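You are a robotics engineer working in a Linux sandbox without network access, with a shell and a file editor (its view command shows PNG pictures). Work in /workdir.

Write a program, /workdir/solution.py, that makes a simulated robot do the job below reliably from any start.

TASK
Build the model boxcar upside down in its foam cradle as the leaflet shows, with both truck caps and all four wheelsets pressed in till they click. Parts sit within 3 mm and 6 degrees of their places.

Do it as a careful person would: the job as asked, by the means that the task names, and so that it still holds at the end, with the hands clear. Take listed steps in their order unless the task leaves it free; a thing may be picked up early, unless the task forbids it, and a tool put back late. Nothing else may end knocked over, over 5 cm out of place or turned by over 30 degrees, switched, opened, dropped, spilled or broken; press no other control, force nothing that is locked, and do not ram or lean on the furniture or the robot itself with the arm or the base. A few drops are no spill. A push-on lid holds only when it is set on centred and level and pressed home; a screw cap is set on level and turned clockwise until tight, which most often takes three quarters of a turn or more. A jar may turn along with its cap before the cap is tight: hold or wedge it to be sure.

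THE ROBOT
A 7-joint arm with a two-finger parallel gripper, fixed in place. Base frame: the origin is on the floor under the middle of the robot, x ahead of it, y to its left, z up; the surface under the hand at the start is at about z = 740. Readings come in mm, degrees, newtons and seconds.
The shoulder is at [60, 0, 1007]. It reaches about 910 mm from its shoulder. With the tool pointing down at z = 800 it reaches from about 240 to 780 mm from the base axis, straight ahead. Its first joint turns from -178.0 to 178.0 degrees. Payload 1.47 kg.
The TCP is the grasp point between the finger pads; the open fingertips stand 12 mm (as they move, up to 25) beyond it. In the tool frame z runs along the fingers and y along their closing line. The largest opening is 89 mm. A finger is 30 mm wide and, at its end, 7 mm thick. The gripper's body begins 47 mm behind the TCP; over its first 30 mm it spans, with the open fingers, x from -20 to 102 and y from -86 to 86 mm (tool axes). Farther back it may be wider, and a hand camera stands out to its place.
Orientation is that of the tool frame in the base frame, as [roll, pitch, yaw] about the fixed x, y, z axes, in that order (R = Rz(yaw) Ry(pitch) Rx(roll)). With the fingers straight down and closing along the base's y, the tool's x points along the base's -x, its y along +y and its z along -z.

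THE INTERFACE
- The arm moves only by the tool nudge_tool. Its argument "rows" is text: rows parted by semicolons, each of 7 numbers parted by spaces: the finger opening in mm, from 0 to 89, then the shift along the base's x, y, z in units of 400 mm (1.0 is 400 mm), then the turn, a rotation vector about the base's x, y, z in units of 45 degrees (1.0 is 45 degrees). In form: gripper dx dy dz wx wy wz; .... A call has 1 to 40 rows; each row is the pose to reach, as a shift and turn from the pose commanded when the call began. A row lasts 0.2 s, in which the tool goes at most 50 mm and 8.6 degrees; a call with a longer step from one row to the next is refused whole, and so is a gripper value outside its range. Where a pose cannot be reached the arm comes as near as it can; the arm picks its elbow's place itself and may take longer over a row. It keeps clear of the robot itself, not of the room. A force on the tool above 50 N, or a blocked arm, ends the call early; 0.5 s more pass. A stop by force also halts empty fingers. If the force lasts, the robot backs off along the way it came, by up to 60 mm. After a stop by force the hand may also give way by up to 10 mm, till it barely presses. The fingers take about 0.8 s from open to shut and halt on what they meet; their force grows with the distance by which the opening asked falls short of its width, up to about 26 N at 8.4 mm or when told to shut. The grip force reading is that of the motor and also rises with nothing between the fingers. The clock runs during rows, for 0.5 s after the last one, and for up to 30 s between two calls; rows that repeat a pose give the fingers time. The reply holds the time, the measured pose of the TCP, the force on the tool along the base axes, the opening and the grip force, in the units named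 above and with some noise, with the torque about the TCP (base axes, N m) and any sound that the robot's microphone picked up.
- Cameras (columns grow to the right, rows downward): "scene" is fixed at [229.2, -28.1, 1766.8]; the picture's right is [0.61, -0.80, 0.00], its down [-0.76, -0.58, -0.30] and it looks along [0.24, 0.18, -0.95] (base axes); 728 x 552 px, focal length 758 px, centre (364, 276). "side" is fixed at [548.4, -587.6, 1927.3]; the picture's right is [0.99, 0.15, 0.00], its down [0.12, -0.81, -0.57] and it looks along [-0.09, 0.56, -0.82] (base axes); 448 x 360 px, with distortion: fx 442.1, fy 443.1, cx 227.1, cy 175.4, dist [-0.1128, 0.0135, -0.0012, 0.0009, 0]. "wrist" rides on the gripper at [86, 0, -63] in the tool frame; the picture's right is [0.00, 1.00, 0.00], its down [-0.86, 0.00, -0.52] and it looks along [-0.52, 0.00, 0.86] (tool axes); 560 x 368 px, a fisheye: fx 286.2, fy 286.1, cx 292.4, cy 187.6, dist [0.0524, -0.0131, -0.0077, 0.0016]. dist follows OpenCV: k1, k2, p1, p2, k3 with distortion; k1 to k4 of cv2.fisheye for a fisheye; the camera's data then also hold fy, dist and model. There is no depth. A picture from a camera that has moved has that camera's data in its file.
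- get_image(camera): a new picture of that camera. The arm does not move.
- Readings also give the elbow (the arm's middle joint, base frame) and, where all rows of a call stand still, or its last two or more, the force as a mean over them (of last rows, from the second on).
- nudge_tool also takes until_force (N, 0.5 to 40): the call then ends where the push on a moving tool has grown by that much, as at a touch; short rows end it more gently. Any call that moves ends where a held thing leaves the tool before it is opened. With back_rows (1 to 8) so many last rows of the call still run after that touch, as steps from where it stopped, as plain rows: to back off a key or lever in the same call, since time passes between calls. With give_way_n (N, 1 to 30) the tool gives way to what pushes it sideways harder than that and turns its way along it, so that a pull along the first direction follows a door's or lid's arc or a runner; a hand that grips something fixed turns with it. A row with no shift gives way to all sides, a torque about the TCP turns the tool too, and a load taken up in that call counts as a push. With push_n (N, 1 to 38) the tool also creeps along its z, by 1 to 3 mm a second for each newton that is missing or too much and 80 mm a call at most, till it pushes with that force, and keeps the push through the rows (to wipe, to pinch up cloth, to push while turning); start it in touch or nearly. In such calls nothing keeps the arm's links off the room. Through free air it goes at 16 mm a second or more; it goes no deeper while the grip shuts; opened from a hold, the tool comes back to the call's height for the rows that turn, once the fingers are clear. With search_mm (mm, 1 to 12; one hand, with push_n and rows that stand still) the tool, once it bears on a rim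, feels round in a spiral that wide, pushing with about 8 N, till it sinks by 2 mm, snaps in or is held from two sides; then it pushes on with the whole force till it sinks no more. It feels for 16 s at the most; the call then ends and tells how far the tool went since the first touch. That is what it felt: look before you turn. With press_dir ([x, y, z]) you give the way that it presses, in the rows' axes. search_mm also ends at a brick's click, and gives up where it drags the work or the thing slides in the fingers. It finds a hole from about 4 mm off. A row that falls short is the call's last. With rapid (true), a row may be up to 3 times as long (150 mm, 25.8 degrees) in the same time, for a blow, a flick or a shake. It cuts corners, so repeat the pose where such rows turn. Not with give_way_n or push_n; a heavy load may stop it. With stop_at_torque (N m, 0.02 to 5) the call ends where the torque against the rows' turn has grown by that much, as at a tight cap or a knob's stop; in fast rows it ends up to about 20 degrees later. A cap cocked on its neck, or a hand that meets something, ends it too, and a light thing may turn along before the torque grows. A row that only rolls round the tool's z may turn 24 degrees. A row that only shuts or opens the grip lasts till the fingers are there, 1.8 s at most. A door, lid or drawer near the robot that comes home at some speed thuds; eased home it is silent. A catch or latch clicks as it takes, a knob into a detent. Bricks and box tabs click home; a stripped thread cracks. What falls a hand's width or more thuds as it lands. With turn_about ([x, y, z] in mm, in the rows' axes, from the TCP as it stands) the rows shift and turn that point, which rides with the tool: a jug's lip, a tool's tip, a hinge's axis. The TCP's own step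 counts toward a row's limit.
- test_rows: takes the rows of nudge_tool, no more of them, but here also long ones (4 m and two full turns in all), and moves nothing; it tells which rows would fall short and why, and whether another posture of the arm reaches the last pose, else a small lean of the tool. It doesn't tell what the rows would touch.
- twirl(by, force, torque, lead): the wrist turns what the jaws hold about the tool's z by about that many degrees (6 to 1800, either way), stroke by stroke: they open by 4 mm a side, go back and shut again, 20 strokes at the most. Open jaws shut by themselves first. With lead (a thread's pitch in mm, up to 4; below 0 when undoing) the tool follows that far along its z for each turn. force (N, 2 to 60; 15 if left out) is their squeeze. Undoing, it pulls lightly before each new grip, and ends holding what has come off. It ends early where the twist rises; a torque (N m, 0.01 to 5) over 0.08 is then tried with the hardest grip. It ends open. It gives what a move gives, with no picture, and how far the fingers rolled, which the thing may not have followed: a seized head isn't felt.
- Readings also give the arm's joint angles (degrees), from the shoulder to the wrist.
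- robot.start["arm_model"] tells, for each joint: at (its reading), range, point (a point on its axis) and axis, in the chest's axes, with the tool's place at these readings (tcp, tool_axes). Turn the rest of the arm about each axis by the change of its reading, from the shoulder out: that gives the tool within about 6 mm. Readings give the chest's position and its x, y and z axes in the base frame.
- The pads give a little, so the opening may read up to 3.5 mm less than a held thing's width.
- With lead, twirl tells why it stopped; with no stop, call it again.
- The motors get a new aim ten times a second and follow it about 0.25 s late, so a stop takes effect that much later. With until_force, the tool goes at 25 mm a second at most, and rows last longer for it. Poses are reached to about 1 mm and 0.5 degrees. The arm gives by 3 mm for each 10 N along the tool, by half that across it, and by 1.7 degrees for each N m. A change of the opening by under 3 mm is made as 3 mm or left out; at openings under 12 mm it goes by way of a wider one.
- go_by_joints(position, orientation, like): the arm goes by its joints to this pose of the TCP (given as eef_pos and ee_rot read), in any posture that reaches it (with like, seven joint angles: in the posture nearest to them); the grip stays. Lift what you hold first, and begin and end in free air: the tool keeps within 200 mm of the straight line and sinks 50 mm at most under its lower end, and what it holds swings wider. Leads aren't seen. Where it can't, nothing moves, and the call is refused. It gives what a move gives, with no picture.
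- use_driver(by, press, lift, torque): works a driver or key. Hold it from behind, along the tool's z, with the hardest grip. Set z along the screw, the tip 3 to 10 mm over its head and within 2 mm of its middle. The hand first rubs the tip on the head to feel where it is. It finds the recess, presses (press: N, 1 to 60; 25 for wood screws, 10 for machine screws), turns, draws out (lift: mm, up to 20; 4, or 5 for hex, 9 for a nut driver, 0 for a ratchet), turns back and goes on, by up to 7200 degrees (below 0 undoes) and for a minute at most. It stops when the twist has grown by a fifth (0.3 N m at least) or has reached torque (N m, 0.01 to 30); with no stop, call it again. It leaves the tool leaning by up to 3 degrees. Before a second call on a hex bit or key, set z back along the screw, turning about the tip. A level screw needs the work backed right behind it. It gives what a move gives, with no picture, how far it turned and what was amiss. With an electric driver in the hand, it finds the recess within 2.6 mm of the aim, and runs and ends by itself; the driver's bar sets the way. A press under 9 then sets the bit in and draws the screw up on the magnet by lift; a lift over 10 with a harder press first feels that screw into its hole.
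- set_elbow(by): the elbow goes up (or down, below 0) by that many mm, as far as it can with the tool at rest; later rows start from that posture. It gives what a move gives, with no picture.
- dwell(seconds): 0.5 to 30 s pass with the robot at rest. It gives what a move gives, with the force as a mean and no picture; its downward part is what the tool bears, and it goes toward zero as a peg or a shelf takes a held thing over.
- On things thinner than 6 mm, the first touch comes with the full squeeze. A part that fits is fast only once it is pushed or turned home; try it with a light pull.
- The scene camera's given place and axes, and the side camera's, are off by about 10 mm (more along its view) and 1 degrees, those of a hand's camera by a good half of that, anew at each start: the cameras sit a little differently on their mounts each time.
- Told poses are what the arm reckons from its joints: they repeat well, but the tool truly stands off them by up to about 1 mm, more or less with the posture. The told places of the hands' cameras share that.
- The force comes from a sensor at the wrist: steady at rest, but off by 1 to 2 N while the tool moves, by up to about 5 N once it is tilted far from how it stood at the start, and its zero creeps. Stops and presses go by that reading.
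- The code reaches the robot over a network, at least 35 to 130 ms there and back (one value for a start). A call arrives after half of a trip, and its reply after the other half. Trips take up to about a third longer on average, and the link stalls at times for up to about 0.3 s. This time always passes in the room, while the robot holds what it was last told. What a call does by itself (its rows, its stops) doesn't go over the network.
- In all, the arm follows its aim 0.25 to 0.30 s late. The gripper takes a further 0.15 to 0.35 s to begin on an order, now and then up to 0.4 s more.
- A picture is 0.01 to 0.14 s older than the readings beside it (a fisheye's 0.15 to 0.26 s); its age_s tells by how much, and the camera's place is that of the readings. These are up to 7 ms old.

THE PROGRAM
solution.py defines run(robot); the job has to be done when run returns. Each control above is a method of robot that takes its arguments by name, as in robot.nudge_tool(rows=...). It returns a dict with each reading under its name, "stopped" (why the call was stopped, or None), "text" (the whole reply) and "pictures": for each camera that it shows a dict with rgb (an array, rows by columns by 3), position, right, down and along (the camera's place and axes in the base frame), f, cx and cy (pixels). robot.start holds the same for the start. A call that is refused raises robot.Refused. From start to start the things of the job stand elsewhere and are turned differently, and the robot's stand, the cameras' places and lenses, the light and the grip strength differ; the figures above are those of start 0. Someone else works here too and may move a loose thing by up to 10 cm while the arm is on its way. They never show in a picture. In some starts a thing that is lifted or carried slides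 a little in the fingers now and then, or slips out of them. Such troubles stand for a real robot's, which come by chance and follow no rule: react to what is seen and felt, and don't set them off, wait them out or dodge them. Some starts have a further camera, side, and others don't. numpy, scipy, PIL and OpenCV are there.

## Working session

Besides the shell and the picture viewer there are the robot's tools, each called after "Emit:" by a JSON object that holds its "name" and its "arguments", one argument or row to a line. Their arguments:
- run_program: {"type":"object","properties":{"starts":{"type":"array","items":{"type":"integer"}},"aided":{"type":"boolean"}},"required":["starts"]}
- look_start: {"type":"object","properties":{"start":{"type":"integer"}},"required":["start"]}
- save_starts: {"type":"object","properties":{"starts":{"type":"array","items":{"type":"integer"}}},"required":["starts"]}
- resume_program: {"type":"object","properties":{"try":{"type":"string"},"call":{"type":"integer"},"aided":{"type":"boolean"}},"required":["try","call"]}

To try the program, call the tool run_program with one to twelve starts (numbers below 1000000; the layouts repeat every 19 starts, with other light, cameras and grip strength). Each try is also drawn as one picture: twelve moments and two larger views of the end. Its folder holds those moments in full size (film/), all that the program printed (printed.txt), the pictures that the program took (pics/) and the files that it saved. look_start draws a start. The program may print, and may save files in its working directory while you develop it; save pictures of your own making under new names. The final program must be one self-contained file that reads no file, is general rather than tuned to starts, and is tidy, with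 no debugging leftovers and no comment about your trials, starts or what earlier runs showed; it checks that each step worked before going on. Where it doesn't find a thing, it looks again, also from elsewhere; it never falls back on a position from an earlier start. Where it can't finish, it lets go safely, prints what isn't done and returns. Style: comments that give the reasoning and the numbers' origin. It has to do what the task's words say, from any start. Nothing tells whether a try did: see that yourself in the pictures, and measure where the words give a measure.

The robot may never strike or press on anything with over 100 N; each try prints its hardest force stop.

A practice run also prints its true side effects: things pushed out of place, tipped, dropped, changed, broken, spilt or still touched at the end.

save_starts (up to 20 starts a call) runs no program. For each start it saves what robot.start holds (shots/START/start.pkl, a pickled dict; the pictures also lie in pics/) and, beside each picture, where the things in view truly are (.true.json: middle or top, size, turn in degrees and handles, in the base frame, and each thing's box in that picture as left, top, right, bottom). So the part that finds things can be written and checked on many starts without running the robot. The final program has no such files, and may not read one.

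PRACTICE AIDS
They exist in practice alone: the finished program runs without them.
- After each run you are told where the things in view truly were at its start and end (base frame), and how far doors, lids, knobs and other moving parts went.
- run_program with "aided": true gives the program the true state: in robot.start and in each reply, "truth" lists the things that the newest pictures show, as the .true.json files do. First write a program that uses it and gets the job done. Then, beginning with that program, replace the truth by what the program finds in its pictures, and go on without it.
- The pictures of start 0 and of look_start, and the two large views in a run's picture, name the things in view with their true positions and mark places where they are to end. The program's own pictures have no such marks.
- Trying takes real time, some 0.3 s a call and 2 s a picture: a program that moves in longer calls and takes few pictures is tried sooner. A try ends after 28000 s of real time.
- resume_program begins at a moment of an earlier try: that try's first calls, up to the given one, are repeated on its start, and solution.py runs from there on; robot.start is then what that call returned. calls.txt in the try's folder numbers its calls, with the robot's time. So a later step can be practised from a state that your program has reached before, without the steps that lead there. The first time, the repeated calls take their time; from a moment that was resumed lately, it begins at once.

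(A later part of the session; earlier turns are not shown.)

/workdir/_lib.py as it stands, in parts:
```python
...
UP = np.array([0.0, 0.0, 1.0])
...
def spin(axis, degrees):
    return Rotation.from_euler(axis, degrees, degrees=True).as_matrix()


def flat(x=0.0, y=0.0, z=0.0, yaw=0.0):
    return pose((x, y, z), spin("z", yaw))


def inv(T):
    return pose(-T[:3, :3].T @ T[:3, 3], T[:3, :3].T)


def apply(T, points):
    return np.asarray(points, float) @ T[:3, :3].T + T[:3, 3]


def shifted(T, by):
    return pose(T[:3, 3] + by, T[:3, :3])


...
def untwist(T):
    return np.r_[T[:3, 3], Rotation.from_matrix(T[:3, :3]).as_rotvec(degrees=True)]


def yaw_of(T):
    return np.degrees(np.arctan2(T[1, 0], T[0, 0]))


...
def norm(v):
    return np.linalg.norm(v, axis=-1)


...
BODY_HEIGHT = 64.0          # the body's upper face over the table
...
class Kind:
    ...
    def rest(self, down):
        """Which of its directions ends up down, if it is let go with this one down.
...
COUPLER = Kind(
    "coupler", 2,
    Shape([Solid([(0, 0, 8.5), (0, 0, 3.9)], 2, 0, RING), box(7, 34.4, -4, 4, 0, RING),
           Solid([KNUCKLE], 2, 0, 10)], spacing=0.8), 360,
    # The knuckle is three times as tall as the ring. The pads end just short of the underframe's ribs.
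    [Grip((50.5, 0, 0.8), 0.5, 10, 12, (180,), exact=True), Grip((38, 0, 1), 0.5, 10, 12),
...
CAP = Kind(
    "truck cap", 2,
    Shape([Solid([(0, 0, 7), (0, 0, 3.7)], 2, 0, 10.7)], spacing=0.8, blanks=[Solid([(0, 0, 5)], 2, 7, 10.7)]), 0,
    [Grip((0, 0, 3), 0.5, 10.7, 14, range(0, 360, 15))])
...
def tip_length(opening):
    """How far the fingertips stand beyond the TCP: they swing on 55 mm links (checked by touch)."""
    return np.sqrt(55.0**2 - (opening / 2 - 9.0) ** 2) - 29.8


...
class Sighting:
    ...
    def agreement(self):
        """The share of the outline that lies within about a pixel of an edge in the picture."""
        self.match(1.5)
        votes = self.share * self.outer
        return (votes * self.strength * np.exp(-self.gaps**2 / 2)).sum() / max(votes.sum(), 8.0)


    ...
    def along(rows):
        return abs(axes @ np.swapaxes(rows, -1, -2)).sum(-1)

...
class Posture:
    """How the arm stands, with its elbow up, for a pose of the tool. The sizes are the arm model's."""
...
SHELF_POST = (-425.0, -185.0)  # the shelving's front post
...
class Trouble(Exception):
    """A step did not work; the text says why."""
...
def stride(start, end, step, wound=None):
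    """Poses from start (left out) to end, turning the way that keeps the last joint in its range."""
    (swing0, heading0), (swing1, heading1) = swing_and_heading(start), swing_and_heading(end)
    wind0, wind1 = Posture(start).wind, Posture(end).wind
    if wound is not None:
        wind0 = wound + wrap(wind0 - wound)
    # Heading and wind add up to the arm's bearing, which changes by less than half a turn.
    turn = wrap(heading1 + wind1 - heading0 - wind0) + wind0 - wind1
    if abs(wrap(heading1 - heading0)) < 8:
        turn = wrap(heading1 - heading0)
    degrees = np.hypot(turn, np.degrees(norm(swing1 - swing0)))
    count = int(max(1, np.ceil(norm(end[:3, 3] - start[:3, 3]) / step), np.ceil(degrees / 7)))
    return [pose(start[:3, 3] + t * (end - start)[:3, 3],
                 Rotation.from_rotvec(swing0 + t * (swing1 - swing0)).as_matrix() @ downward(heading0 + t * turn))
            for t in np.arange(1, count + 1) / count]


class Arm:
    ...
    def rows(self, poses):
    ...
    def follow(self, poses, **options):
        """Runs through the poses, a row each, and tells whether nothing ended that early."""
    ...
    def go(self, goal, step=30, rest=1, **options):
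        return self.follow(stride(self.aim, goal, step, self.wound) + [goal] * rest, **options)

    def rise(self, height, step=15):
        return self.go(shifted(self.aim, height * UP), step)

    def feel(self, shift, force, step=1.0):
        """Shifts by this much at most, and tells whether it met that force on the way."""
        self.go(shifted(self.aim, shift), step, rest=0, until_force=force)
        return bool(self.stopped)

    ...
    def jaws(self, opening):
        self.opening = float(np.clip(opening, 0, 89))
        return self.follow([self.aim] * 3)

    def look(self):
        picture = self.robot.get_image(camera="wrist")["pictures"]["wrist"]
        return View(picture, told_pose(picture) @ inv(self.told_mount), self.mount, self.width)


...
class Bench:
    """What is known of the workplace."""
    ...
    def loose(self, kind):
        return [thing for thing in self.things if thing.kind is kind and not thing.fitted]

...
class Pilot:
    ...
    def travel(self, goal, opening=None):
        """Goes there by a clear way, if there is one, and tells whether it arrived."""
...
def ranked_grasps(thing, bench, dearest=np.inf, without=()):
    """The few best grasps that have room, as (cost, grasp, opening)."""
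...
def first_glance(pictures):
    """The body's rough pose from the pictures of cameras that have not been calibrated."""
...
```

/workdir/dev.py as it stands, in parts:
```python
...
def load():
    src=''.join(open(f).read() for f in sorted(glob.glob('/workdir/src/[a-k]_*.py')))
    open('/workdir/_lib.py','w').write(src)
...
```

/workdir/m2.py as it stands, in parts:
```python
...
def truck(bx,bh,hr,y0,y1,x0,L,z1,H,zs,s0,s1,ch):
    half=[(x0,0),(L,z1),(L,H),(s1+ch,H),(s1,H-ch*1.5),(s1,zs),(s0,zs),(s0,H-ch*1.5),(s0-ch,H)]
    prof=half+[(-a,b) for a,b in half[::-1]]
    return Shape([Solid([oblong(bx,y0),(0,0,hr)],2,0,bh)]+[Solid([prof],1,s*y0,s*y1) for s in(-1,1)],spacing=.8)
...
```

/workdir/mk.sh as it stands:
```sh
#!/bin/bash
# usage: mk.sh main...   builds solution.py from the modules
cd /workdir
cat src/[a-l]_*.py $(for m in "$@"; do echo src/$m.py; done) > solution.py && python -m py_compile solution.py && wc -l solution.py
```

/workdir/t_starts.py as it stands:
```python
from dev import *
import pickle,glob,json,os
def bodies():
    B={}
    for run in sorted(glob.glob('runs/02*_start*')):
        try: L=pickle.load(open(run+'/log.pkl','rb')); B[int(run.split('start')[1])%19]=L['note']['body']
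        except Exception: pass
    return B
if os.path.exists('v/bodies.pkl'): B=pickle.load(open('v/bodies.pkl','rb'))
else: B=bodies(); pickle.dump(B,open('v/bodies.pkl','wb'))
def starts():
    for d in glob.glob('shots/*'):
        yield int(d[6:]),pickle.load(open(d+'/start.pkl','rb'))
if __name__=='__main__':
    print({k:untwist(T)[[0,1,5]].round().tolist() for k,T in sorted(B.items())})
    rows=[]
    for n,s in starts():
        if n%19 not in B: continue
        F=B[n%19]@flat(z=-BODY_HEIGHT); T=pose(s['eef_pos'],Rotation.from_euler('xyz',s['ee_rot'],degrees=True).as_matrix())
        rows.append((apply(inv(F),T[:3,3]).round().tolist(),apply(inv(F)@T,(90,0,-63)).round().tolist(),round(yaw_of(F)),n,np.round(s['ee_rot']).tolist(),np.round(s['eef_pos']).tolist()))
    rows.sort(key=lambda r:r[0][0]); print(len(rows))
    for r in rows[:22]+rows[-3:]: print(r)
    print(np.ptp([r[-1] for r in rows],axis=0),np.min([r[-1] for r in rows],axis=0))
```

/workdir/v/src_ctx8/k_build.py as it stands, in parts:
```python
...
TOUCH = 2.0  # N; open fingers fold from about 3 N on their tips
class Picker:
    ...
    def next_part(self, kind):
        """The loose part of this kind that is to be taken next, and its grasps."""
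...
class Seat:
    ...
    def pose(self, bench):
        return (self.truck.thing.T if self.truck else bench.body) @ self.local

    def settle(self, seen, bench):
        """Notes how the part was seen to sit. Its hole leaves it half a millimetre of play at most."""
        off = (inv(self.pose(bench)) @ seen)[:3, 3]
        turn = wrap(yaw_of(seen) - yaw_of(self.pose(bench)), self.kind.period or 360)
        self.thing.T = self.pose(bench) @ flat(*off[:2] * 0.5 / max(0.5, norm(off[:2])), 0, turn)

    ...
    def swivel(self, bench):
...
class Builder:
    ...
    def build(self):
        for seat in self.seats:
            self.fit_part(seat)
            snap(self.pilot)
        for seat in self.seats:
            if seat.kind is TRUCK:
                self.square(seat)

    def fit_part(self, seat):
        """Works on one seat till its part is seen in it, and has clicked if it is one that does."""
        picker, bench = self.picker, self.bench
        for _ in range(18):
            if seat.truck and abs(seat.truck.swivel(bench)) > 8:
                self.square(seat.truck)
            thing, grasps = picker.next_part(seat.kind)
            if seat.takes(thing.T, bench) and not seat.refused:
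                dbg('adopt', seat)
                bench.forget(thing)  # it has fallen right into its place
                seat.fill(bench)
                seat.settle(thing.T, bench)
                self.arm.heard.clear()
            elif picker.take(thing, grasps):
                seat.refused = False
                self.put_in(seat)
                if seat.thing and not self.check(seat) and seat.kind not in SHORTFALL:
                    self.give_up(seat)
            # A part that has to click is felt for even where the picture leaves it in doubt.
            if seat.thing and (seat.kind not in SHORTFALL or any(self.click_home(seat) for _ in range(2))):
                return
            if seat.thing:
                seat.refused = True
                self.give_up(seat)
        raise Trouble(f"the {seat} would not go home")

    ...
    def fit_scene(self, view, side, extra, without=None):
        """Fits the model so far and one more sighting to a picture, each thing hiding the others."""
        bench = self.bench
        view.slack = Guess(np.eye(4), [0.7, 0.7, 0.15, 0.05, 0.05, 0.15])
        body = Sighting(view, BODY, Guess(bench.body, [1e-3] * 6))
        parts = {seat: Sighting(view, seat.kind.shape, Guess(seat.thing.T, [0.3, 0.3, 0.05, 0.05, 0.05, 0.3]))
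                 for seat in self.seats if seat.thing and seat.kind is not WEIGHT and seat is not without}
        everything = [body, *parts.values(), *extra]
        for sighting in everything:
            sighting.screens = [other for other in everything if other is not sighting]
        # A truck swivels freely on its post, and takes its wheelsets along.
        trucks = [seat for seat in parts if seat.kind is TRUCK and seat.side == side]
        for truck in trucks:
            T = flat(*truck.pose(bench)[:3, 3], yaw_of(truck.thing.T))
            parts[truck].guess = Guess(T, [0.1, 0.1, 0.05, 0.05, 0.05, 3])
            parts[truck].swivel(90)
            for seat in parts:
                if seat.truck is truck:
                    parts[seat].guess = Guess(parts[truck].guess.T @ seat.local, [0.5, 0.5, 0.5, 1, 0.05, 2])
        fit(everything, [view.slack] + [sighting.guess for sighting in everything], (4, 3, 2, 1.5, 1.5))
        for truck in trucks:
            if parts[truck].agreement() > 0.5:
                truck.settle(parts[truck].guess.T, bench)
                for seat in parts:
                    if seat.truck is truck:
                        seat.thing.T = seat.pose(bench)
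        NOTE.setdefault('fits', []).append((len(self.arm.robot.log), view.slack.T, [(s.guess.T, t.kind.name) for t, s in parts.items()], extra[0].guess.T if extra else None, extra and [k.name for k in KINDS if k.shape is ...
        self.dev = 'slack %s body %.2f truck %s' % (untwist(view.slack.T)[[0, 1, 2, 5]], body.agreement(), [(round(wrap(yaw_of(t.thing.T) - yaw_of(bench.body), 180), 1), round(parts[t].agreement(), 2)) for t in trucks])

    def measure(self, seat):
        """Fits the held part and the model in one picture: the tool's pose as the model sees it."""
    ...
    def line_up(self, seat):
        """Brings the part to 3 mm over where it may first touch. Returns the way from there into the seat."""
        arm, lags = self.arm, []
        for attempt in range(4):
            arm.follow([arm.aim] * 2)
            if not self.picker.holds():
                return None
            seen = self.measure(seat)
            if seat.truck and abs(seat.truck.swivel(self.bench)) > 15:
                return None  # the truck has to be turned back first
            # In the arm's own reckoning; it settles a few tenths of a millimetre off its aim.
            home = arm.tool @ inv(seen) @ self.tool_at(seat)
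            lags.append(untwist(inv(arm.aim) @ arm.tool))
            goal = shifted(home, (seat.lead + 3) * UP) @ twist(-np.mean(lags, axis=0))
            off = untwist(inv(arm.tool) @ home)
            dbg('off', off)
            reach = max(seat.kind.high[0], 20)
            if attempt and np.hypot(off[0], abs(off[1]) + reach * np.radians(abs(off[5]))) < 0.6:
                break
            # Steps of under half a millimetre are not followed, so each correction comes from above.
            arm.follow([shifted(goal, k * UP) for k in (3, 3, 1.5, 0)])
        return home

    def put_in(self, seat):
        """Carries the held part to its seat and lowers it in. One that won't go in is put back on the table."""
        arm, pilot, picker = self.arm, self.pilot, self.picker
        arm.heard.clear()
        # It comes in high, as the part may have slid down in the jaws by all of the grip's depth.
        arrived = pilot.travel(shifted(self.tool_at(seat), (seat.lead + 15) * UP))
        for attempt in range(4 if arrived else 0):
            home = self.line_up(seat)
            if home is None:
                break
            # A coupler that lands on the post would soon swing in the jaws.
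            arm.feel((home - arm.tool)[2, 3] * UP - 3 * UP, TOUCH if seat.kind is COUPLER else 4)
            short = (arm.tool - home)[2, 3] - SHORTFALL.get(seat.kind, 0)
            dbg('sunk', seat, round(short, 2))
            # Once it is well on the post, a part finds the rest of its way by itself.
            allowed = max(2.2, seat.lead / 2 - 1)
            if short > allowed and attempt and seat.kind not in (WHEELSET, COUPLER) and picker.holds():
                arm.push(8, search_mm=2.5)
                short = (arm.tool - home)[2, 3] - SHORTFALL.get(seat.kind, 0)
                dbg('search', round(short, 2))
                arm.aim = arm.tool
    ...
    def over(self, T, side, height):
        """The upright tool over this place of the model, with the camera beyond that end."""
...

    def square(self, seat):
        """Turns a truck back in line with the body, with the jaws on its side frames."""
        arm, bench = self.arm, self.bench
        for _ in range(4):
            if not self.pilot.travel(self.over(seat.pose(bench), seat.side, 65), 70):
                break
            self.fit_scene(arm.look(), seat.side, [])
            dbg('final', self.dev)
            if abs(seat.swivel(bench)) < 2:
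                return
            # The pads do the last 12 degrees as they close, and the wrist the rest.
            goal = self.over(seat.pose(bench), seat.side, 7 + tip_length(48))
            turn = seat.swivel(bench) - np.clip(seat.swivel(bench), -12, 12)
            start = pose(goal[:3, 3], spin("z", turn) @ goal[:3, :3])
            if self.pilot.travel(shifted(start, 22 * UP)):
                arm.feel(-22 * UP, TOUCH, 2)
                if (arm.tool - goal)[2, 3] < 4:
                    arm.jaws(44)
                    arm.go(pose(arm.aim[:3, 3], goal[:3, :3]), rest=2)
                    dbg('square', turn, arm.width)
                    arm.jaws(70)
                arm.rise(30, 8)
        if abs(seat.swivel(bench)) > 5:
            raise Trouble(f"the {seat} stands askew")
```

Emit:
{"name": "resume_program", "arguments": {
  "try": "024_start217",
  "call": 284
}}

```text
start 217: the program ran to its end; ended at 584 s after 13 calls; force stops 0; side effects: none; picture: runs/027_start217/film.png
truly, at the start (base frame, mm): steel weight middle [297.0, 341.0, 744.0], turned -129.0 degrees; underframe middle [326.0, 132.0, 746.0], turned -34.0 degrees; knuckle coupler middle [186.0, 295.0, 745.0], turned 41.0 degrees; truck frame middle [603.0, 83.0, 748.0], turned -61.0 degrees; knuckle coupler middle [361.0, 346.0, 745.0], turned -132.0 degrees; truck frame middle [757.0, 146.0, 748.0], turned -142.0 degrees; truck cap middle [453.0, 137.0, 745.0], turned 109.0 degrees; wheelset middle [626.0, -151.0, 750.0], turned 58.0 degrees; wheelset middle [498.0, 94.0, 750.0], turned -70.0 degrees; truck cap middle [168.0, 344.0, 745.0], turned -175.0 degrees; wheelset middle [723.0, -12.0, 750.0], turned -89.0 degrees; wheelset middle [675.0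, -15.0, 751.0], turned 68.0 degrees; boxcar leaflet middle [526.0, 358.0, 885.0], turned -44.0 degrees; boxcar body middle [460.0, 233.0, 785.0], turned -45.0 degrees
truly, at the end (base frame, mm): steel weight middle [460.0, 234.0, 808.0], turned -45.0 degrees; underframe middle [460.0, 234.0, 810.0], turned 135.0 degrees; knuckle coupler middle [390.0, 304.0, 813.0], turned 135.0 degrees; truck frame middle [403.0, 290.0, 819.0], turned 135.0 degrees; knuckle coupler middle [530.0, 164.0, 813.0], turned -45.0 degrees; truck frame middle [516.0, 177.0, 819.0], turned -45.0 degrees; truck cap middle [453.0, 137.0, 745.0], turned 109.0 degrees; wheelset middle [626.0, -151.0, 750.0], turned 58.0 degrees; wheelset middle [498.0, 94.0, 750.0], turned -70.0 degrees; truck cap middle [403.0, 290.0, 822.0], turned -114.0 degrees; wheelset middle [723.0, -12.0, 750.0], turned -89.0 degrees; wheelset middle [675.0, -15.0, 751.0], turned 68.0 degrees; boxcar leaflet middle [526.0, 358.0, 885.0], turned -44.0 degrees; boxcar body middle [460.0, 234.0, 785.0], turned -45.0 degrees; wheelset holder middle [559.0, -21.0, 743.0], turned -45.0 degrees
feel -9.3 [0.6 0.  0.8] []
open []
touch -2.0 []
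5 -2.2 [-0.6 -1.1  5.1] []
6.5 -2.3 [-1.  -1.7  6.6] []
8 -2.4 [-1.6 -2.1  8.4] []
9.5 -3.3 [-2.1 -1.3  8.6] ['snap']
touch -3.3
```

```bash
cd /workdir && cat runs/02[24]_start*/dev.txt | grep "measure" | grep -o "truck \[(.*)\] hand" | sed 's/[^0-9.,-]//g' | awk -F, '{print int($2*20)/20}' | sort -n | uniq -c | tr '\n' ';'; echo; cat runs/02[24]_start*/dev.txt | grep -E "final|check" | grep -o "truck \[(.*)\]" | cut -d']' -f1 | sed 's/[^0-9.,-]//g' | awk -F, '{print int($2*20)/20}' | sort -n | uniq -c| tr '\n' ';'; echo;  cat runs/02[24]_start*/dev.txt | grep -E "final" | grep -o "truck \[(.*)\]" | sed 's/[^0-9.,-]//g' | awk -F, '{print int($1)}' | sort -n | uniq -c| tr '\n' ';'; echo; tail -22 runs/024_start217/dev.txt | cut -c1-200
```

```text
     36 0.3;     23 0.35;      6 0.4;      3 0.45;      6 0.5;      2 0.55;     10 0.6;     14 0.65;     50 0.7;     93 0.75;     85 0.8;     56 0.85;      4 0.9;
      3 0.4;      2 0.45;      3 0.5;      5 0.55;      8 0.6;      6 0.65;     27 0.7;     56 0.75;     45 0.8;      8 0.85;
      1 -3;      1 -2;      6 -1;     25 0;      5 1;      2 2;      2 3;      1 5;
321 check truck cap at the right end slack [ 1.28  0.83  0.2  -0.06] body 0.93 truck [(0.2, 0.83)] [-0.05 -0.05  1.01 -0.07  0.23 -0.  ] 0.96
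328 press truck cap at the right end 1.8 11.0 ['snap'] 0.6
333 approach wheelset w37.4 turn 0 tilt 0 slide 0 skew 0 moved [-0.57  0.2   1.39  0.91 -0.04 -1.05] agree 0.86 True
336 down False -0.26
337 shut 37.2 37.4
342 measure slack [ 1.38 -0.48  0.04 -0.01] body 0.95 truck [(0.3, 0.86)] hand [-0.39  0.64 -0.18 -0.13  0.    0.03] 0.8
342 off [-0.89  0.65 20.28  0.22 -0.08 -0.4 ]
345 measure slack [ 1.36 -0.36  0.2  -0.04] body 0.93 truck [(0.2, 0.87)] hand [-0.66  0.53 -0.32 -0.29  0.   -0.15] 0.75
345 off [-0.5   0.27  9.6   0.02  0.19  0.01]
346 sunk wheelset at the left end -0.6
352 check wheelset at the left end slack [ 1.54 -0.45  0.03  0.02] body 0.93 truck [(-0.1, 0.72)] [-0.45  0.33 -0.42  0.76  0.    0.03] 0.75
362 press wheelset at the left end -1.7 15.5 ['snap'] -3.7
368 approach wheelset w37.4 turn 180 tilt -12 slide 5 skew 0 moved [ 2.43  1.64  0.38 -2.46  0.02 -0.79] agree 0.76 True
371 down False -0.72
372 shut 38.0 37.4
378 measure slack [ 1.47 -0.64 -0.01  0.02] body 0.94 truck [(-0.1, 0.49)] hand [ 2.32 -0.66 -0.04 -0.18  0.    0.23] 0.83
378 off [ 1.4   0.95 20.41 -0.1  -0.16  0.09]
381 measure slack [ 1.71 -0.7   0.01 -0.  ] body 0.93 truck [(5.3, 0.59)] hand [ 2.17 -0.66  0.08 -0.05  0.    0.16] 0.82
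381 off [-0.68 -2.18  9.62  0.04 -0.13 -5.3 ]
384 measure slack [ 1.49 -0.73  0.06 -0.02] body 0.95 truck [(-4.5, 0.54)] hand [ 2.18 -0.73  0.13  0.09  0.    0.1 ] 0.83
384 off [-0.05  4.17  9.87  0.01  0.53  9.53]
387 set down [-190.59    0.04   36.49] lean 12 -> 0 True -1.0 38.0
```

```bash
cd /workdir && grep -E "final|check" runs/02[24]_start*/dev.txt | grep -E "truck \[\([-0-9.]*, 0\.[345]" | cut -c6-190; for f in runs/024_start21[68]/dev.txt; do grep -E "measure|sunk" $f | sed -E 's/slack.*truck/truck/; s/hand.*//' | tail -22 | tr '\n' ';'; echo; done
```

```text
022_start206/dev.txt:387 check wheelset at the right end slack [ 0.44  1.19  0.29 -0.15] body 0.91 truck [(-0.2, 0.48)] [ 0.47  0.37  0.74  0.44  0.   -0.96] 0.64
022_start206/dev.txt:442 check wheelset at the right end slack [0.14 1.4  0.14 0.02] body 0.88 truck [(-0.3, 0.43)] [ 0.66  0.25 -0.47  0.27 -0.   -0.87] 0.67
022_start208/dev.txt:347 check wheelset at the left end slack [ 0.67 -0.44  0.02 -0.08] body 0.90 truck [(0.0, 0.43)] [0.03 0.08 2.02 0.49 0.   1.31] 0.67
022_start210/dev.txt:471 check wheelset at the right end slack [ 1.72  1.06  0.07 -0.15] body 0.91 truck [(-0.8, 0.56)] [ 0.3  -0.76 -0.   -0.65  0.01 -1.64] 0.7
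022_start210/dev.txt:489 final slack [ 0.87  1.17  0.13 -0.09] body 0.79 truck [(-0.8, 0.5)]
022_start211/dev.txt:402 check wheelset at the right end slack [ 0.39  1.16  0.17 -0.08] body 0.79 truck [(2.0, 0.56)] [ 0.6  -0.64  0.07 -1.1   0.02 -2.07] 0.73
022_start211/dev.txt:420 final slack [ 0.85  1.31  0.04 -0.1 ] body 0.83 truck [(5.1, 0.51)]
024_start218/dev.txt:488 check wheelset at the right end slack [ 1.34  0.85  0.12 -0.13] body 0.94 truck [(2.2, 0.55)] [ 0.44 -0.34 -0.43  0.5  -0.01 -3.74] 0.7
024_start218/dev.txt:502 final slack [ 0.75 -1.47  0.06 -0.05] body 0.81 truck [(1.5, 0.47)]
024_start222/dev.txt:442 check wheelset at the right end slack [ 0.25  1.03  0.1  -0.05] body 0.89 truck [(-0.1, 0.43)] [ 0.89 -0.11  1.21 -1.02  0.   -0.24] 0.55
024_start225/dev.txt:452 final slack [ 1.22 -1.02 -0.11 -0.06] body 0.89 truck [(-3.2, 0.51)]
024_start226/dev.txt:401 check wheelset at the right end slack [ 0.49  1.34  0.27 -0.21] body 0.82 truck [(2.0, 0.58)] [-0.24  0.26  0.66  1.18 -0.02 -4.25] 0.53
024_start226/dev.txt:459 check wheelset at the right end slack [ 0.14  1.13  0.15 -0.14] body 0.80 truck [(0.4, 0.58)] [-0.   -1.32  0.12  1.95 -0.04 -4.15] 0.59
269 measure truck [(0.2, 0.9)] ;270 sunk truck cap at the left end -0.04;297 measure truck [(0.3, 0.89)] ;300 measure truck [(0.5, 0.87)] ;303 measure truck [(0.5, 0.88)] ;304 sunk truck cap at the right end -0.31;332 measure truck [(-1.4, 0.5)] ;335 measure truck [(0.3, 0.83)] ;338 measure truck [(0.0, 0.82)] ;339 sunk wheelset at the left end 0.56;369 measure truck [(0.3, 0.77)] ;372 measure truck [(0.3, 0.35)] ;375 measure truck [(0.3, 0.44)] ;376 sunk wheelset at the left end 0.19;406 measure truck [(0.1, 0.77)] ;409 measure truck [(0.2, 0.84)] ;410 sunk wheelset at the right end 1.04;440 measure truck [(0.4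, 0.73)] ;443 measure truck [(-0.9, 0.72)] ;446 measure truck [(-0.8, 0.76)] ;449 measure truck [(-1.2, 0.71)] ;450 sunk wheelset at the right end 0.09;
265 measure truck [(0.2, 0.84)] ;268 measure truck [(0.2, 0.85)] ;271 measure truck [(0.2, 0.86)] ;274 measure truck [(0.0, 0.8)] ;275 sunk truck cap at the left end 0.15;315 measure truck [(0.4, 0.87)] ;318 measure truck [(0.5, 0.84)] ;319 sunk truck cap at the right end -0.35;344 measure truck [(0.3, 0.78)] ;347 measure truck [(0.1, 0.83)] ;348 sunk wheelset at the left end -0.2;378 measure truck [(1.8, 0.74)] ;381 measure truck [(1.8, 0.34)] ;382 sunk wheelset at the left end -0.62;414 measure truck [(0.4, 0.76)] ;417 measure truck [(0.1, 0.83)] ;420 measure truck [(0.4, 0.78)] ;421 sunk wheelset at the right end 0.36;475 measure truck [(0.5, 0.7)] ;478 measure truck [(-0.1, 0.64)] ;481 measure truck [(0.3, 0.63)] ;482 sunk wheelset at the right end -0.5;
```

```bash
cd /workdir && cat > sub.py <<'E'
def sub(f,a,b):
    f='/workdir/src/'+f+'.py'
    s=open(f).read(); assert s.count(a)==1,(f,a,s.count(a)); open(f,'w').write(s.replace(a,b))
E
python - <<'E'
from sub import sub
sub('f_arm','''    degrees = np.hypot(turn, np.degrees(norm(swing1 - swing0)))
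    count = int(max(1, np.ceil(norm(end[:3, 3] - start[:3, 3]) / step), np.ceil(degrees / 7)))''','''    degrees = abs(turn) + np.degrees(norm(swing1 - swing0))  # a row may turn by 8.6 at most
    count = int(max(1, np.ceil(norm(end[:3, 3] - start[:3, 3]) / step), np.ceil(degrees / 8)))''')
sub('k_build','''            arm.follow([shifted(goal, k * UP) for k in (3, 3, 1.5, 0)])
''','''            arm.follow(stride(arm.aim, shifted(goal, 3 * UP), 30) + [shifted(goal, k * UP) for k in (3, 1.5, 0)])
''')
sub('k_build','''            # A coupler that lands on the post would soon swing in the jaws.
            arm.feel((home - arm.tool)[2, 3] * UP - 3 * UP, TOUCH if seat.kind is COUPLER else 4)
''','''            # A coupler that lands on the post would soon swing in the jaws. A cap that meets its catch
            # with a jolt latches there, 1.2 mm too high, and leaves the truck loose.
            force, step = {COUPLER: (TOUCH, 1.0), CAP: (TOUCH, 0.7)}.get(seat.kind, (4, 1.0))
            arm.feel((home - arm.tool)[2, 3] * UP - 3 * UP, force, step)
''')
sub('k_build','''        picker, bench = self.picker, self.bench
        for _ in range(18):
            if seat.truck and abs(seat.truck.swivel(bench)) > 8:
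                self.square(seat.truck)
            thing, grasps = picker.next_part(seat.kind)
''','''        picker, bench, jostled = self.picker, self.bench, True
        for _ in range(18):
            thing, grasps = picker.next_part(seat.kind)
            # Any work on a truck may swivel it, and a wheelset in the hand hides too much of it.
            if seat.truck and jostled and not thing.askew:
                self.square(seat.truck, 4)
                jostled = False
''')
sub('k_build','''                seat.refused = False
                self.put_in(seat)
''','''                seat.refused, jostled = False, True
                self.put_in(seat)
''')
sub('k_build','''                self.square(seat)

    def fit_part''','''                self.square(seat, 2)

    def fit_part''')
sub('k_build','''        """Fits the model so far and one more sighting to a picture, each thing hiding the others."""
        bench = self.bench
''','''        """Fits the model so far and any further sightings to a picture, each thing hiding the others.

        Tells whether the truck at this end was seen clearly.
        """
        bench, holding = self.bench, any(sighting.held for sighting in extra)
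''')
sub('k_build','''            parts[truck].swivel(90)
''','''            parts[truck].swivel(20 if holding else 90)
''')
sub('k_build','''            if parts[truck].agreement() > 0.5:
''','''            if parts[truck].agreement() > (0.62 if holding else 0.5):
''')
sub('k_build','''round(parts[t].agreement(), 2)) for t in trucks])
''','''round(parts[t].agreement(), 2)) for t in trucks])
        return any(parts[truck].agreement() > 0.6 for truck in trucks)
''')
s=open('src/k_build.py').read()
a=s.index('    def square(self, seat):')
s=s[:a]+'''    def square(self, seat, tolerance):
        """Makes sure that a truck is in line with the body, if need be with the jaws on its side frames."""
        arm, bench, felt = self.arm, self.bench, False
        for _ in range(4):
            if not self.pilot.travel(self.over(seat.pose(bench), seat.side, 65), 70):
                break
            seen = self.fit_scene(arm.look(), seat.side, [])
            dbg('final', self.dev)
            if abs(seat.swivel(bench)) < tolerance and (seen or felt):
                return
            # The pads do the last 12 degrees as they close, and the wrist the rest.
            goal = self.over(seat.pose(bench), seat.side, 7 + tip_length(48))
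            turn = seat.swivel(bench) - np.clip(seat.swivel(bench), -12, 12)
            start = pose(goal[:3, 3], spin("z", turn) @ goal[:3, :3])
            if self.pilot.travel(shifted(start, 22 * UP)):
                arm.feel(-22 * UP, TOUCH, 2)
                if (arm.tool - goal)[2, 3] < 4:
                    arm.jaws(44)
                    arm.go(pose(arm.aim[:3, 3], goal[:3, :3]), rest=2)
                    dbg('square', turn, arm.width)
                    felt = arm.width < 49  # the truck is 48 mm wide when it lies flat between the pads
                    if felt:
                        self.swivelled(seat, seat.pose(bench))
                    arm.jaws(70)
                arm.rise(30, 8)
        if abs(seat.swivel(bench)) > 5:
            raise Trouble(f"the {seat} stands askew")

    def swivelled(self, truck, T):
        """Notes how a truck stands. It takes its wheelsets along."""
        truck.settle(T, self.bench)
        for seat in self.seats:
            if seat.truck is truck and seat.thing:
                seat.thing.T = seat.pose(self.bench)
'''
open('src/k_build.py','w').write(s)
sub('k_build','''                truck.settle(parts[truck].guess.T, bench)
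                for seat in parts:
                    if seat.truck is truck:
                        seat.thing.T = seat.pose(bench)
''','''                self.swivelled(truck, parts[truck].guess.T)
''')
E
grep -h "square" runs/0[12]*/dev.txt | head -20
```

```text
444 square 48.0 
607 square 48.1 
618 square 48.1 
626 square 48.1 
634 square 48.1 
437 square 48.0 
450 square 48.0 
441 square 48.1 
475 square 48.4 
463 square 47.9 
423 square 48.0 
799 square -3.7429350236491814 51.6
809 square -3.7429350236491814 52.8
819 square -3.7429350236491814 51.9
829 square -3.7429350236491814 53.1
616 square 0.0 48.0
655 square 0.0 48.1
516 square 0.0 48.1
457 square 0.0 48.1
```

```bash
cd /workdir && python - <<'E'
from sub import sub
sub('i_grasp','''def ranked_grasps(thing, bench, dearest=np.inf, without=()):
    """The few best grasps that have room, as (cost, grasp, opening)."""''','''def ranked_grasps(thing, bench, wound=0.0, dearest=np.inf, without=()):
    """The few best grasps that have room, as (cost, grasp, opening). The last joint should be near wound."""''')
sub('i_grasp','''                wind = abs(Posture(tool).wind)
                cost = grasp.cost + 8 * max(0, 3.3 - room) + 12 - play + 0.02 * wind + 2 * max(0, wind - 145)
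''','''                wind = Posture(tool).wind
                cost = (grasp.cost + 8 * max(0, 3.3 - room) + 12 - play
                        + 0.02 * abs(wind - wound) + 2 * max(0, abs(wind) - 145))
''')
sub('k_build','''    def next_part(self, kind):
        """The loose part of this kind that is to be taken next, and its grasps."""
''','''    def next_part(self, kind, goal):
        """The loose part of this kind that is to be taken next, and its grasps, for a hand bound for that goal."""
''')
sub('k_build','''            options = [(thing, ranked_grasps(thing, self.bench)) for thing in self.bench.loose(kind)]
''','''            options = [(thing, ranked_grasps(thing, self.bench, Posture(goal).wind)) for thing in self.bench.loose(kind)]
''')
sub('k_build','ranked_grasps(there, bench, 12, [thing])','ranked_grasps(there, bench, dearest=12, without=[thing])')
sub('k_build','picker.next_part(seat.kind)','picker.next_part(seat.kind, self.over(seat.pose(bench), seat.side, 25))')
E
grep -n "ranked_grasps" src/[a-l]_*.py | cut -c1-120; ./mk.sh y0 z_log
```

```text
src/i_grasp.py:179:def ranked_grasps(thing, bench, wound=0.0, dearest=np.inf, without=()):
src/k_build.py:26:            options = [(thing, ranked_grasps(thing, self.bench, Posture(goal).wind)) for thing in self
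src/k_build.py:179:                    if there.askew or any(cost < 12 for cost, _, _ in ranked_grasps(there, bench, dea
2447 solution.py
```

Emit:
{"name": "save_starts", "arguments": {
  "starts": [228,229,230,231,232,233,234,235,236,237,238,239,240,241,242,243,244,245,246,247]
}}

```text
shots/228: start.pkl, pics/000_scene.true.json, pics/000_wrist.true.json, pics/000_side.true.json
shots/229: start.pkl, pics/000_scene.true.json, pics/000_wrist.true.json, pics/000_side.true.json
shots/230: start.pkl, pics/000_scene.true.json, pics/000_wrist.true.json, pics/000_side.true.json
shots/231: start.pkl, pics/000_scene.true.json, pics/000_wrist.true.json, pics/000_side.true.json
shots/232: start.pkl, pics/000_scene.true.json, pics/000_wrist.true.json, pics/000_side.true.json
shots/233: start.pkl, pics/000_scene.true.json, pics/000_wrist.true.json, pics/000_side.true.json
shots/234: start.pkl, pics/000_scene.true.json, pics/000_wrist.true.json, pics/000_side.true.json
shots/235: start.pkl, pics/000_scene.true.json, pics/000_wrist.true.json, pics/000_side.true.json
shots/236: start.pkl, pics/000_scene.true.json, pics/000_wrist.true.json, pics/000_side.true.json
shots/237: start.pkl, pics/000_scene.true.json, pics/000_wrist.true.json, pics/000_side.true.json
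shots/238: start.pkl, pics/000_scene.true.json, pics/000_wrist.true.json, pics/000_side.true.json
shots/239: start.pkl, pics/000_scene.true.json, pics/000_wrist.true.json, pics/000_side.true.json
shots/240: start.pkl, pics/000_scene.true.json, pics/000_wrist.true.json, pics/000_side.true.json
shots/241: start.pkl, pics/000_scene.true.json, pics/000_wrist.true.json, pics/000_side.true.json
shots/242: start.pkl, pics/000_scene.true.json, pics/000_wrist.true.json, pics/000_side.true.json
shots/243: start.pkl, pics/000_scene.true.json, pics/000_wrist.true.json, pics/000_side.true.json
shots/244: start.pkl, pics/000_scene.true.json, pics/000_wrist.true.json, pics/000_side.true.json
shots/245: start.pkl, pics/000_scene.true.json, pics/000_wrist.true.json, pics/000_side.true.json
shots/246: start.pkl, pics/000_scene.true.json, pics/000_wrist.true.json, pics/000_side.true.json
shots/247: start.pkl, pics/000_scene.true.json, pics/000_wrist.true.json, pics/000_side.true.json
```

Emit:
{"name": "save_starts", "arguments": {
  "starts": [248,249,250,251,252,253,254,255,256,257,258,259,260,261,262,263,264,265,266,267]
}}

```text
shots/248: start.pkl, pics/000_scene.true.json, pics/000_wrist.true.json, pics/000_side.true.json
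shots/249: start.pkl, pics/000_scene.true.json, pics/000_wrist.true.json, pics/000_side.true.json
shots/250: start.pkl, pics/000_scene.true.json, pics/000_wrist.true.json, pics/000_side.true.json
shots/251: start.pkl, pics/000_scene.true.json, pics/000_wrist.true.json, pics/000_side.true.json
shots/252: start.pkl, pics/000_scene.true.json, pics/000_wrist.true.json, pics/000_side.true.json
shots/253: start.pkl, pics/000_scene.true.json, pics/000_wrist.true.json, pics/000_side.true.json
shots/254: start.pkl, pics/000_scene.true.json, pics/000_wrist.true.json, pics/000_side.true.json
shots/255: start.pkl, pics/000_scene.true.json, pics/000_wrist.true.json, pics/000_side.true.json
shots/256: start.pkl, pics/000_scene.true.json, pics/000_wrist.true.json, pics/000_side.true.json
shots/257: start.pkl, pics/000_scene.true.json, pics/000_wrist.true.json, pics/000_side.true.json
shots/258: start.pkl, pics/000_scene.true.json, pics/000_wrist.true.json, pics/000_side.true.json
shots/259: start.pkl, pics/000_scene.true.json, pics/000_wrist.true.json, pics/000_side.true.json
shots/260: start.pkl, pics/000_scene.true.json, pics/000_wrist.true.json, pics/000_side.true.json
shots/261: start.pkl, pics/000_scene.true.json, pics/000_wrist.true.json, pics/000_side.true.json
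shots/262: start.pkl, pics/000_scene.true.json, pics/000_wrist.true.json, pics/000_side.true.json
shots/263: start.pkl, pics/000_scene.true.json, pics/000_wrist.true.json, pics/000_side.true.json
shots/264: start.pkl, pics/000_scene.true.json, pics/000_wrist.true.json, pics/000_side.true.json
shots/265: start.pkl, pics/000_scene.true.json, pics/000_wrist.true.json, pics/000_side.true.json
shots/266: start.pkl, pics/000_scene.true.json, pics/000_wrist.true.json, pics/000_side.true.json
shots/267: start.pkl, pics/000_scene.true.json, pics/000_wrist.true.json, pics/000_side.true.json
```

Emit:
{"name": "save_starts", "arguments": {
  "starts": [268,269,270,271,272,273,274,275,276,277,278,279,280,281,282,283,284,285,286,287]
}}

```text
shots/268: start.pkl, pics/000_scene.true.json, pics/000_wrist.true.json, pics/000_side.true.json
shots/269: start.pkl, pics/000_scene.true.json, pics/000_wrist.true.json, pics/000_side.true.json
shots/270: start.pkl, pics/000_scene.true.json, pics/000_wrist.true.json, pics/000_side.true.json
shots/271: start.pkl, pics/000_scene.true.json, pics/000_wrist.true.json, pics/000_side.true.json
shots/272: start.pkl, pics/000_scene.true.json, pics/000_wrist.true.json, pics/000_side.true.json
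shots/273: start.pkl, pics/000_scene.true.json, pics/000_wrist.true.json, pics/000_side.true.json
shots/274: start.pkl, pics/000_scene.true.json, pics/000_wrist.true.json, pics/000_side.true.json
shots/275: start.pkl, pics/000_scene.true.json, pics/000_wrist.true.json, pics/000_side.true.json
shots/276: start.pkl, pics/000_scene.true.json, pics/000_wrist.true.json, pics/000_side.true.json
shots/277: start.pkl, pics/000_scene.true.json, pics/000_wrist.true.json, pics/000_side.true.json
shots/278: start.pkl, pics/000_scene.true.json, pics/000_wrist.true.json, pics/000_side.true.json
shots/279: start.pkl, pics/000_scene.true.json, pics/000_wrist.true.json, pics/000_side.true.json
shots/280: start.pkl, pics/000_scene.true.json, pics/000_wrist.true.json, pics/000_side.true.json
shots/281: start.pkl, pics/000_scene.true.json, pics/000_wrist.true.json, pics/000_side.true.json
shots/282: start.pkl, pics/000_scene.true.json, pics/000_wrist.true.json, pics/000_side.true.json
shots/283: start.pkl, pics/000_scene.true.json, pics/000_wrist.true.json, pics/000_side.true.json
shots/284: start.pkl, pics/000_scene.true.json, pics/000_wrist.true.json, pics/000_side.true.json
shots/285: start.pkl, pics/000_scene.true.json, pics/000_wrist.true.json, pics/000_side.true.json
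shots/286: start.pkl, pics/000_scene.true.json, pics/000_wrist.true.json, pics/000_side.true.json
shots/287: start.pkl, pics/000_scene.true.json, pics/000_wrist.true.json, pics/000_side.true.json
```

```bash
cd /workdir && cat > t_leave.py <<'E'
from t_starts import *
E=[];rows=[]
for n,s in starts():
    T=first_glance(s['pictures'].values()); b=Bench(T); e=untwist(inv(B[n%19])@b.body)
    p=apply(inv(B[n%19])@b.body,(-425,-185,0))-(-425,-185,0)
    E.append(np.r_[e[[0,1,5]],p[:2],n])
    F=B[n%19]@flat(z=-BODY_HEIGHT); q=apply(inv(F),s['eef_pos'])
    rows.append((n,q.round().tolist(),round(norm(q[:2]-SHELF_POST)),round(yaw_of(F)),len(s['pictures'])))
E=np.array(E); print(len(E),E.std(0),abs(E).max(0)); print(E[np.argsort(-abs(E[:,2]))[:3]])
print([r for r in sorted(rows,key=lambda r:r[2]) if r[0]>227][:10]); print([r for r in sorted(rows,key=lambda r:r[1][0]) if r[0]>227][:4])
print('two cameras',[r[0] for r in rows if r[4]==2]); print('near leaflet',sorted(rows,key=lambda r:-r[1][1])[:6])
E
python t_leave.py
```

```text
139 [ 9.42  8.64  0.57  9.91  9.84 88.41] [ 26.32  37.14   1.66  28.44  35.59 287.  ]
[[  8.9   -1.5    1.66  14.43 -13.73 275.  ]
 [  4.27 -14.01   1.44   9.05 -24.64 230.  ]
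 [ 17.36 -15.65   1.44  22.15 -26.27 256.  ]]
[(270, [-373.0, -265.0, 277.0], 95, -45, 3), (231, [-330.0, -134.0, 302.0], 107, -45, 3), (261, [-318.0, -140.0, 294.0], 116, -45, 3), (279, [-318.0, -129.0, 289.0], 121, -45, 3), (257, [-434.0, -312.0, 286.0], 127, -45, 3), (269, [-315.0, -257.0, 322.0], 131, -45, 3), (265, [-315.0, -257.0, 306.0], 132, -45, 3), (252, [-332.0, -289.0, 362.0], 139, -90, 3), (268, [-308.0, -102.0, 311.0], 143, -45, 3), (280, [-453.0, -43.0, 370.0], 145, -45, 3)]
[(266, [-465.0, -21.0, 375.0], 168, -45, 3), (280, [-453.0, -43.0, 370.0], 145, -45, 3), (257, [-434.0, -312.0, 286.0], 127, -45, 3), (259, [-425.0, -30.0, 376.0], 155, -90, 3)]
two cameras []
near leaflet [(140, [-222.0, 43.0, 331.0], 305, -45, 3), (120, [-74.0, 42.0, 295.0], 418, -45, 3), (274, [-67.0, 37.0, 292.0], 421, -45, 3), (158, [-39.0, 31.0, 362.0], 443, -45, 3), (278, [-88.0, 21.0, 352.0], 395, -90, 3), (0, [-252.0, 17.0, 338.0], 266, -45, 3)]
```

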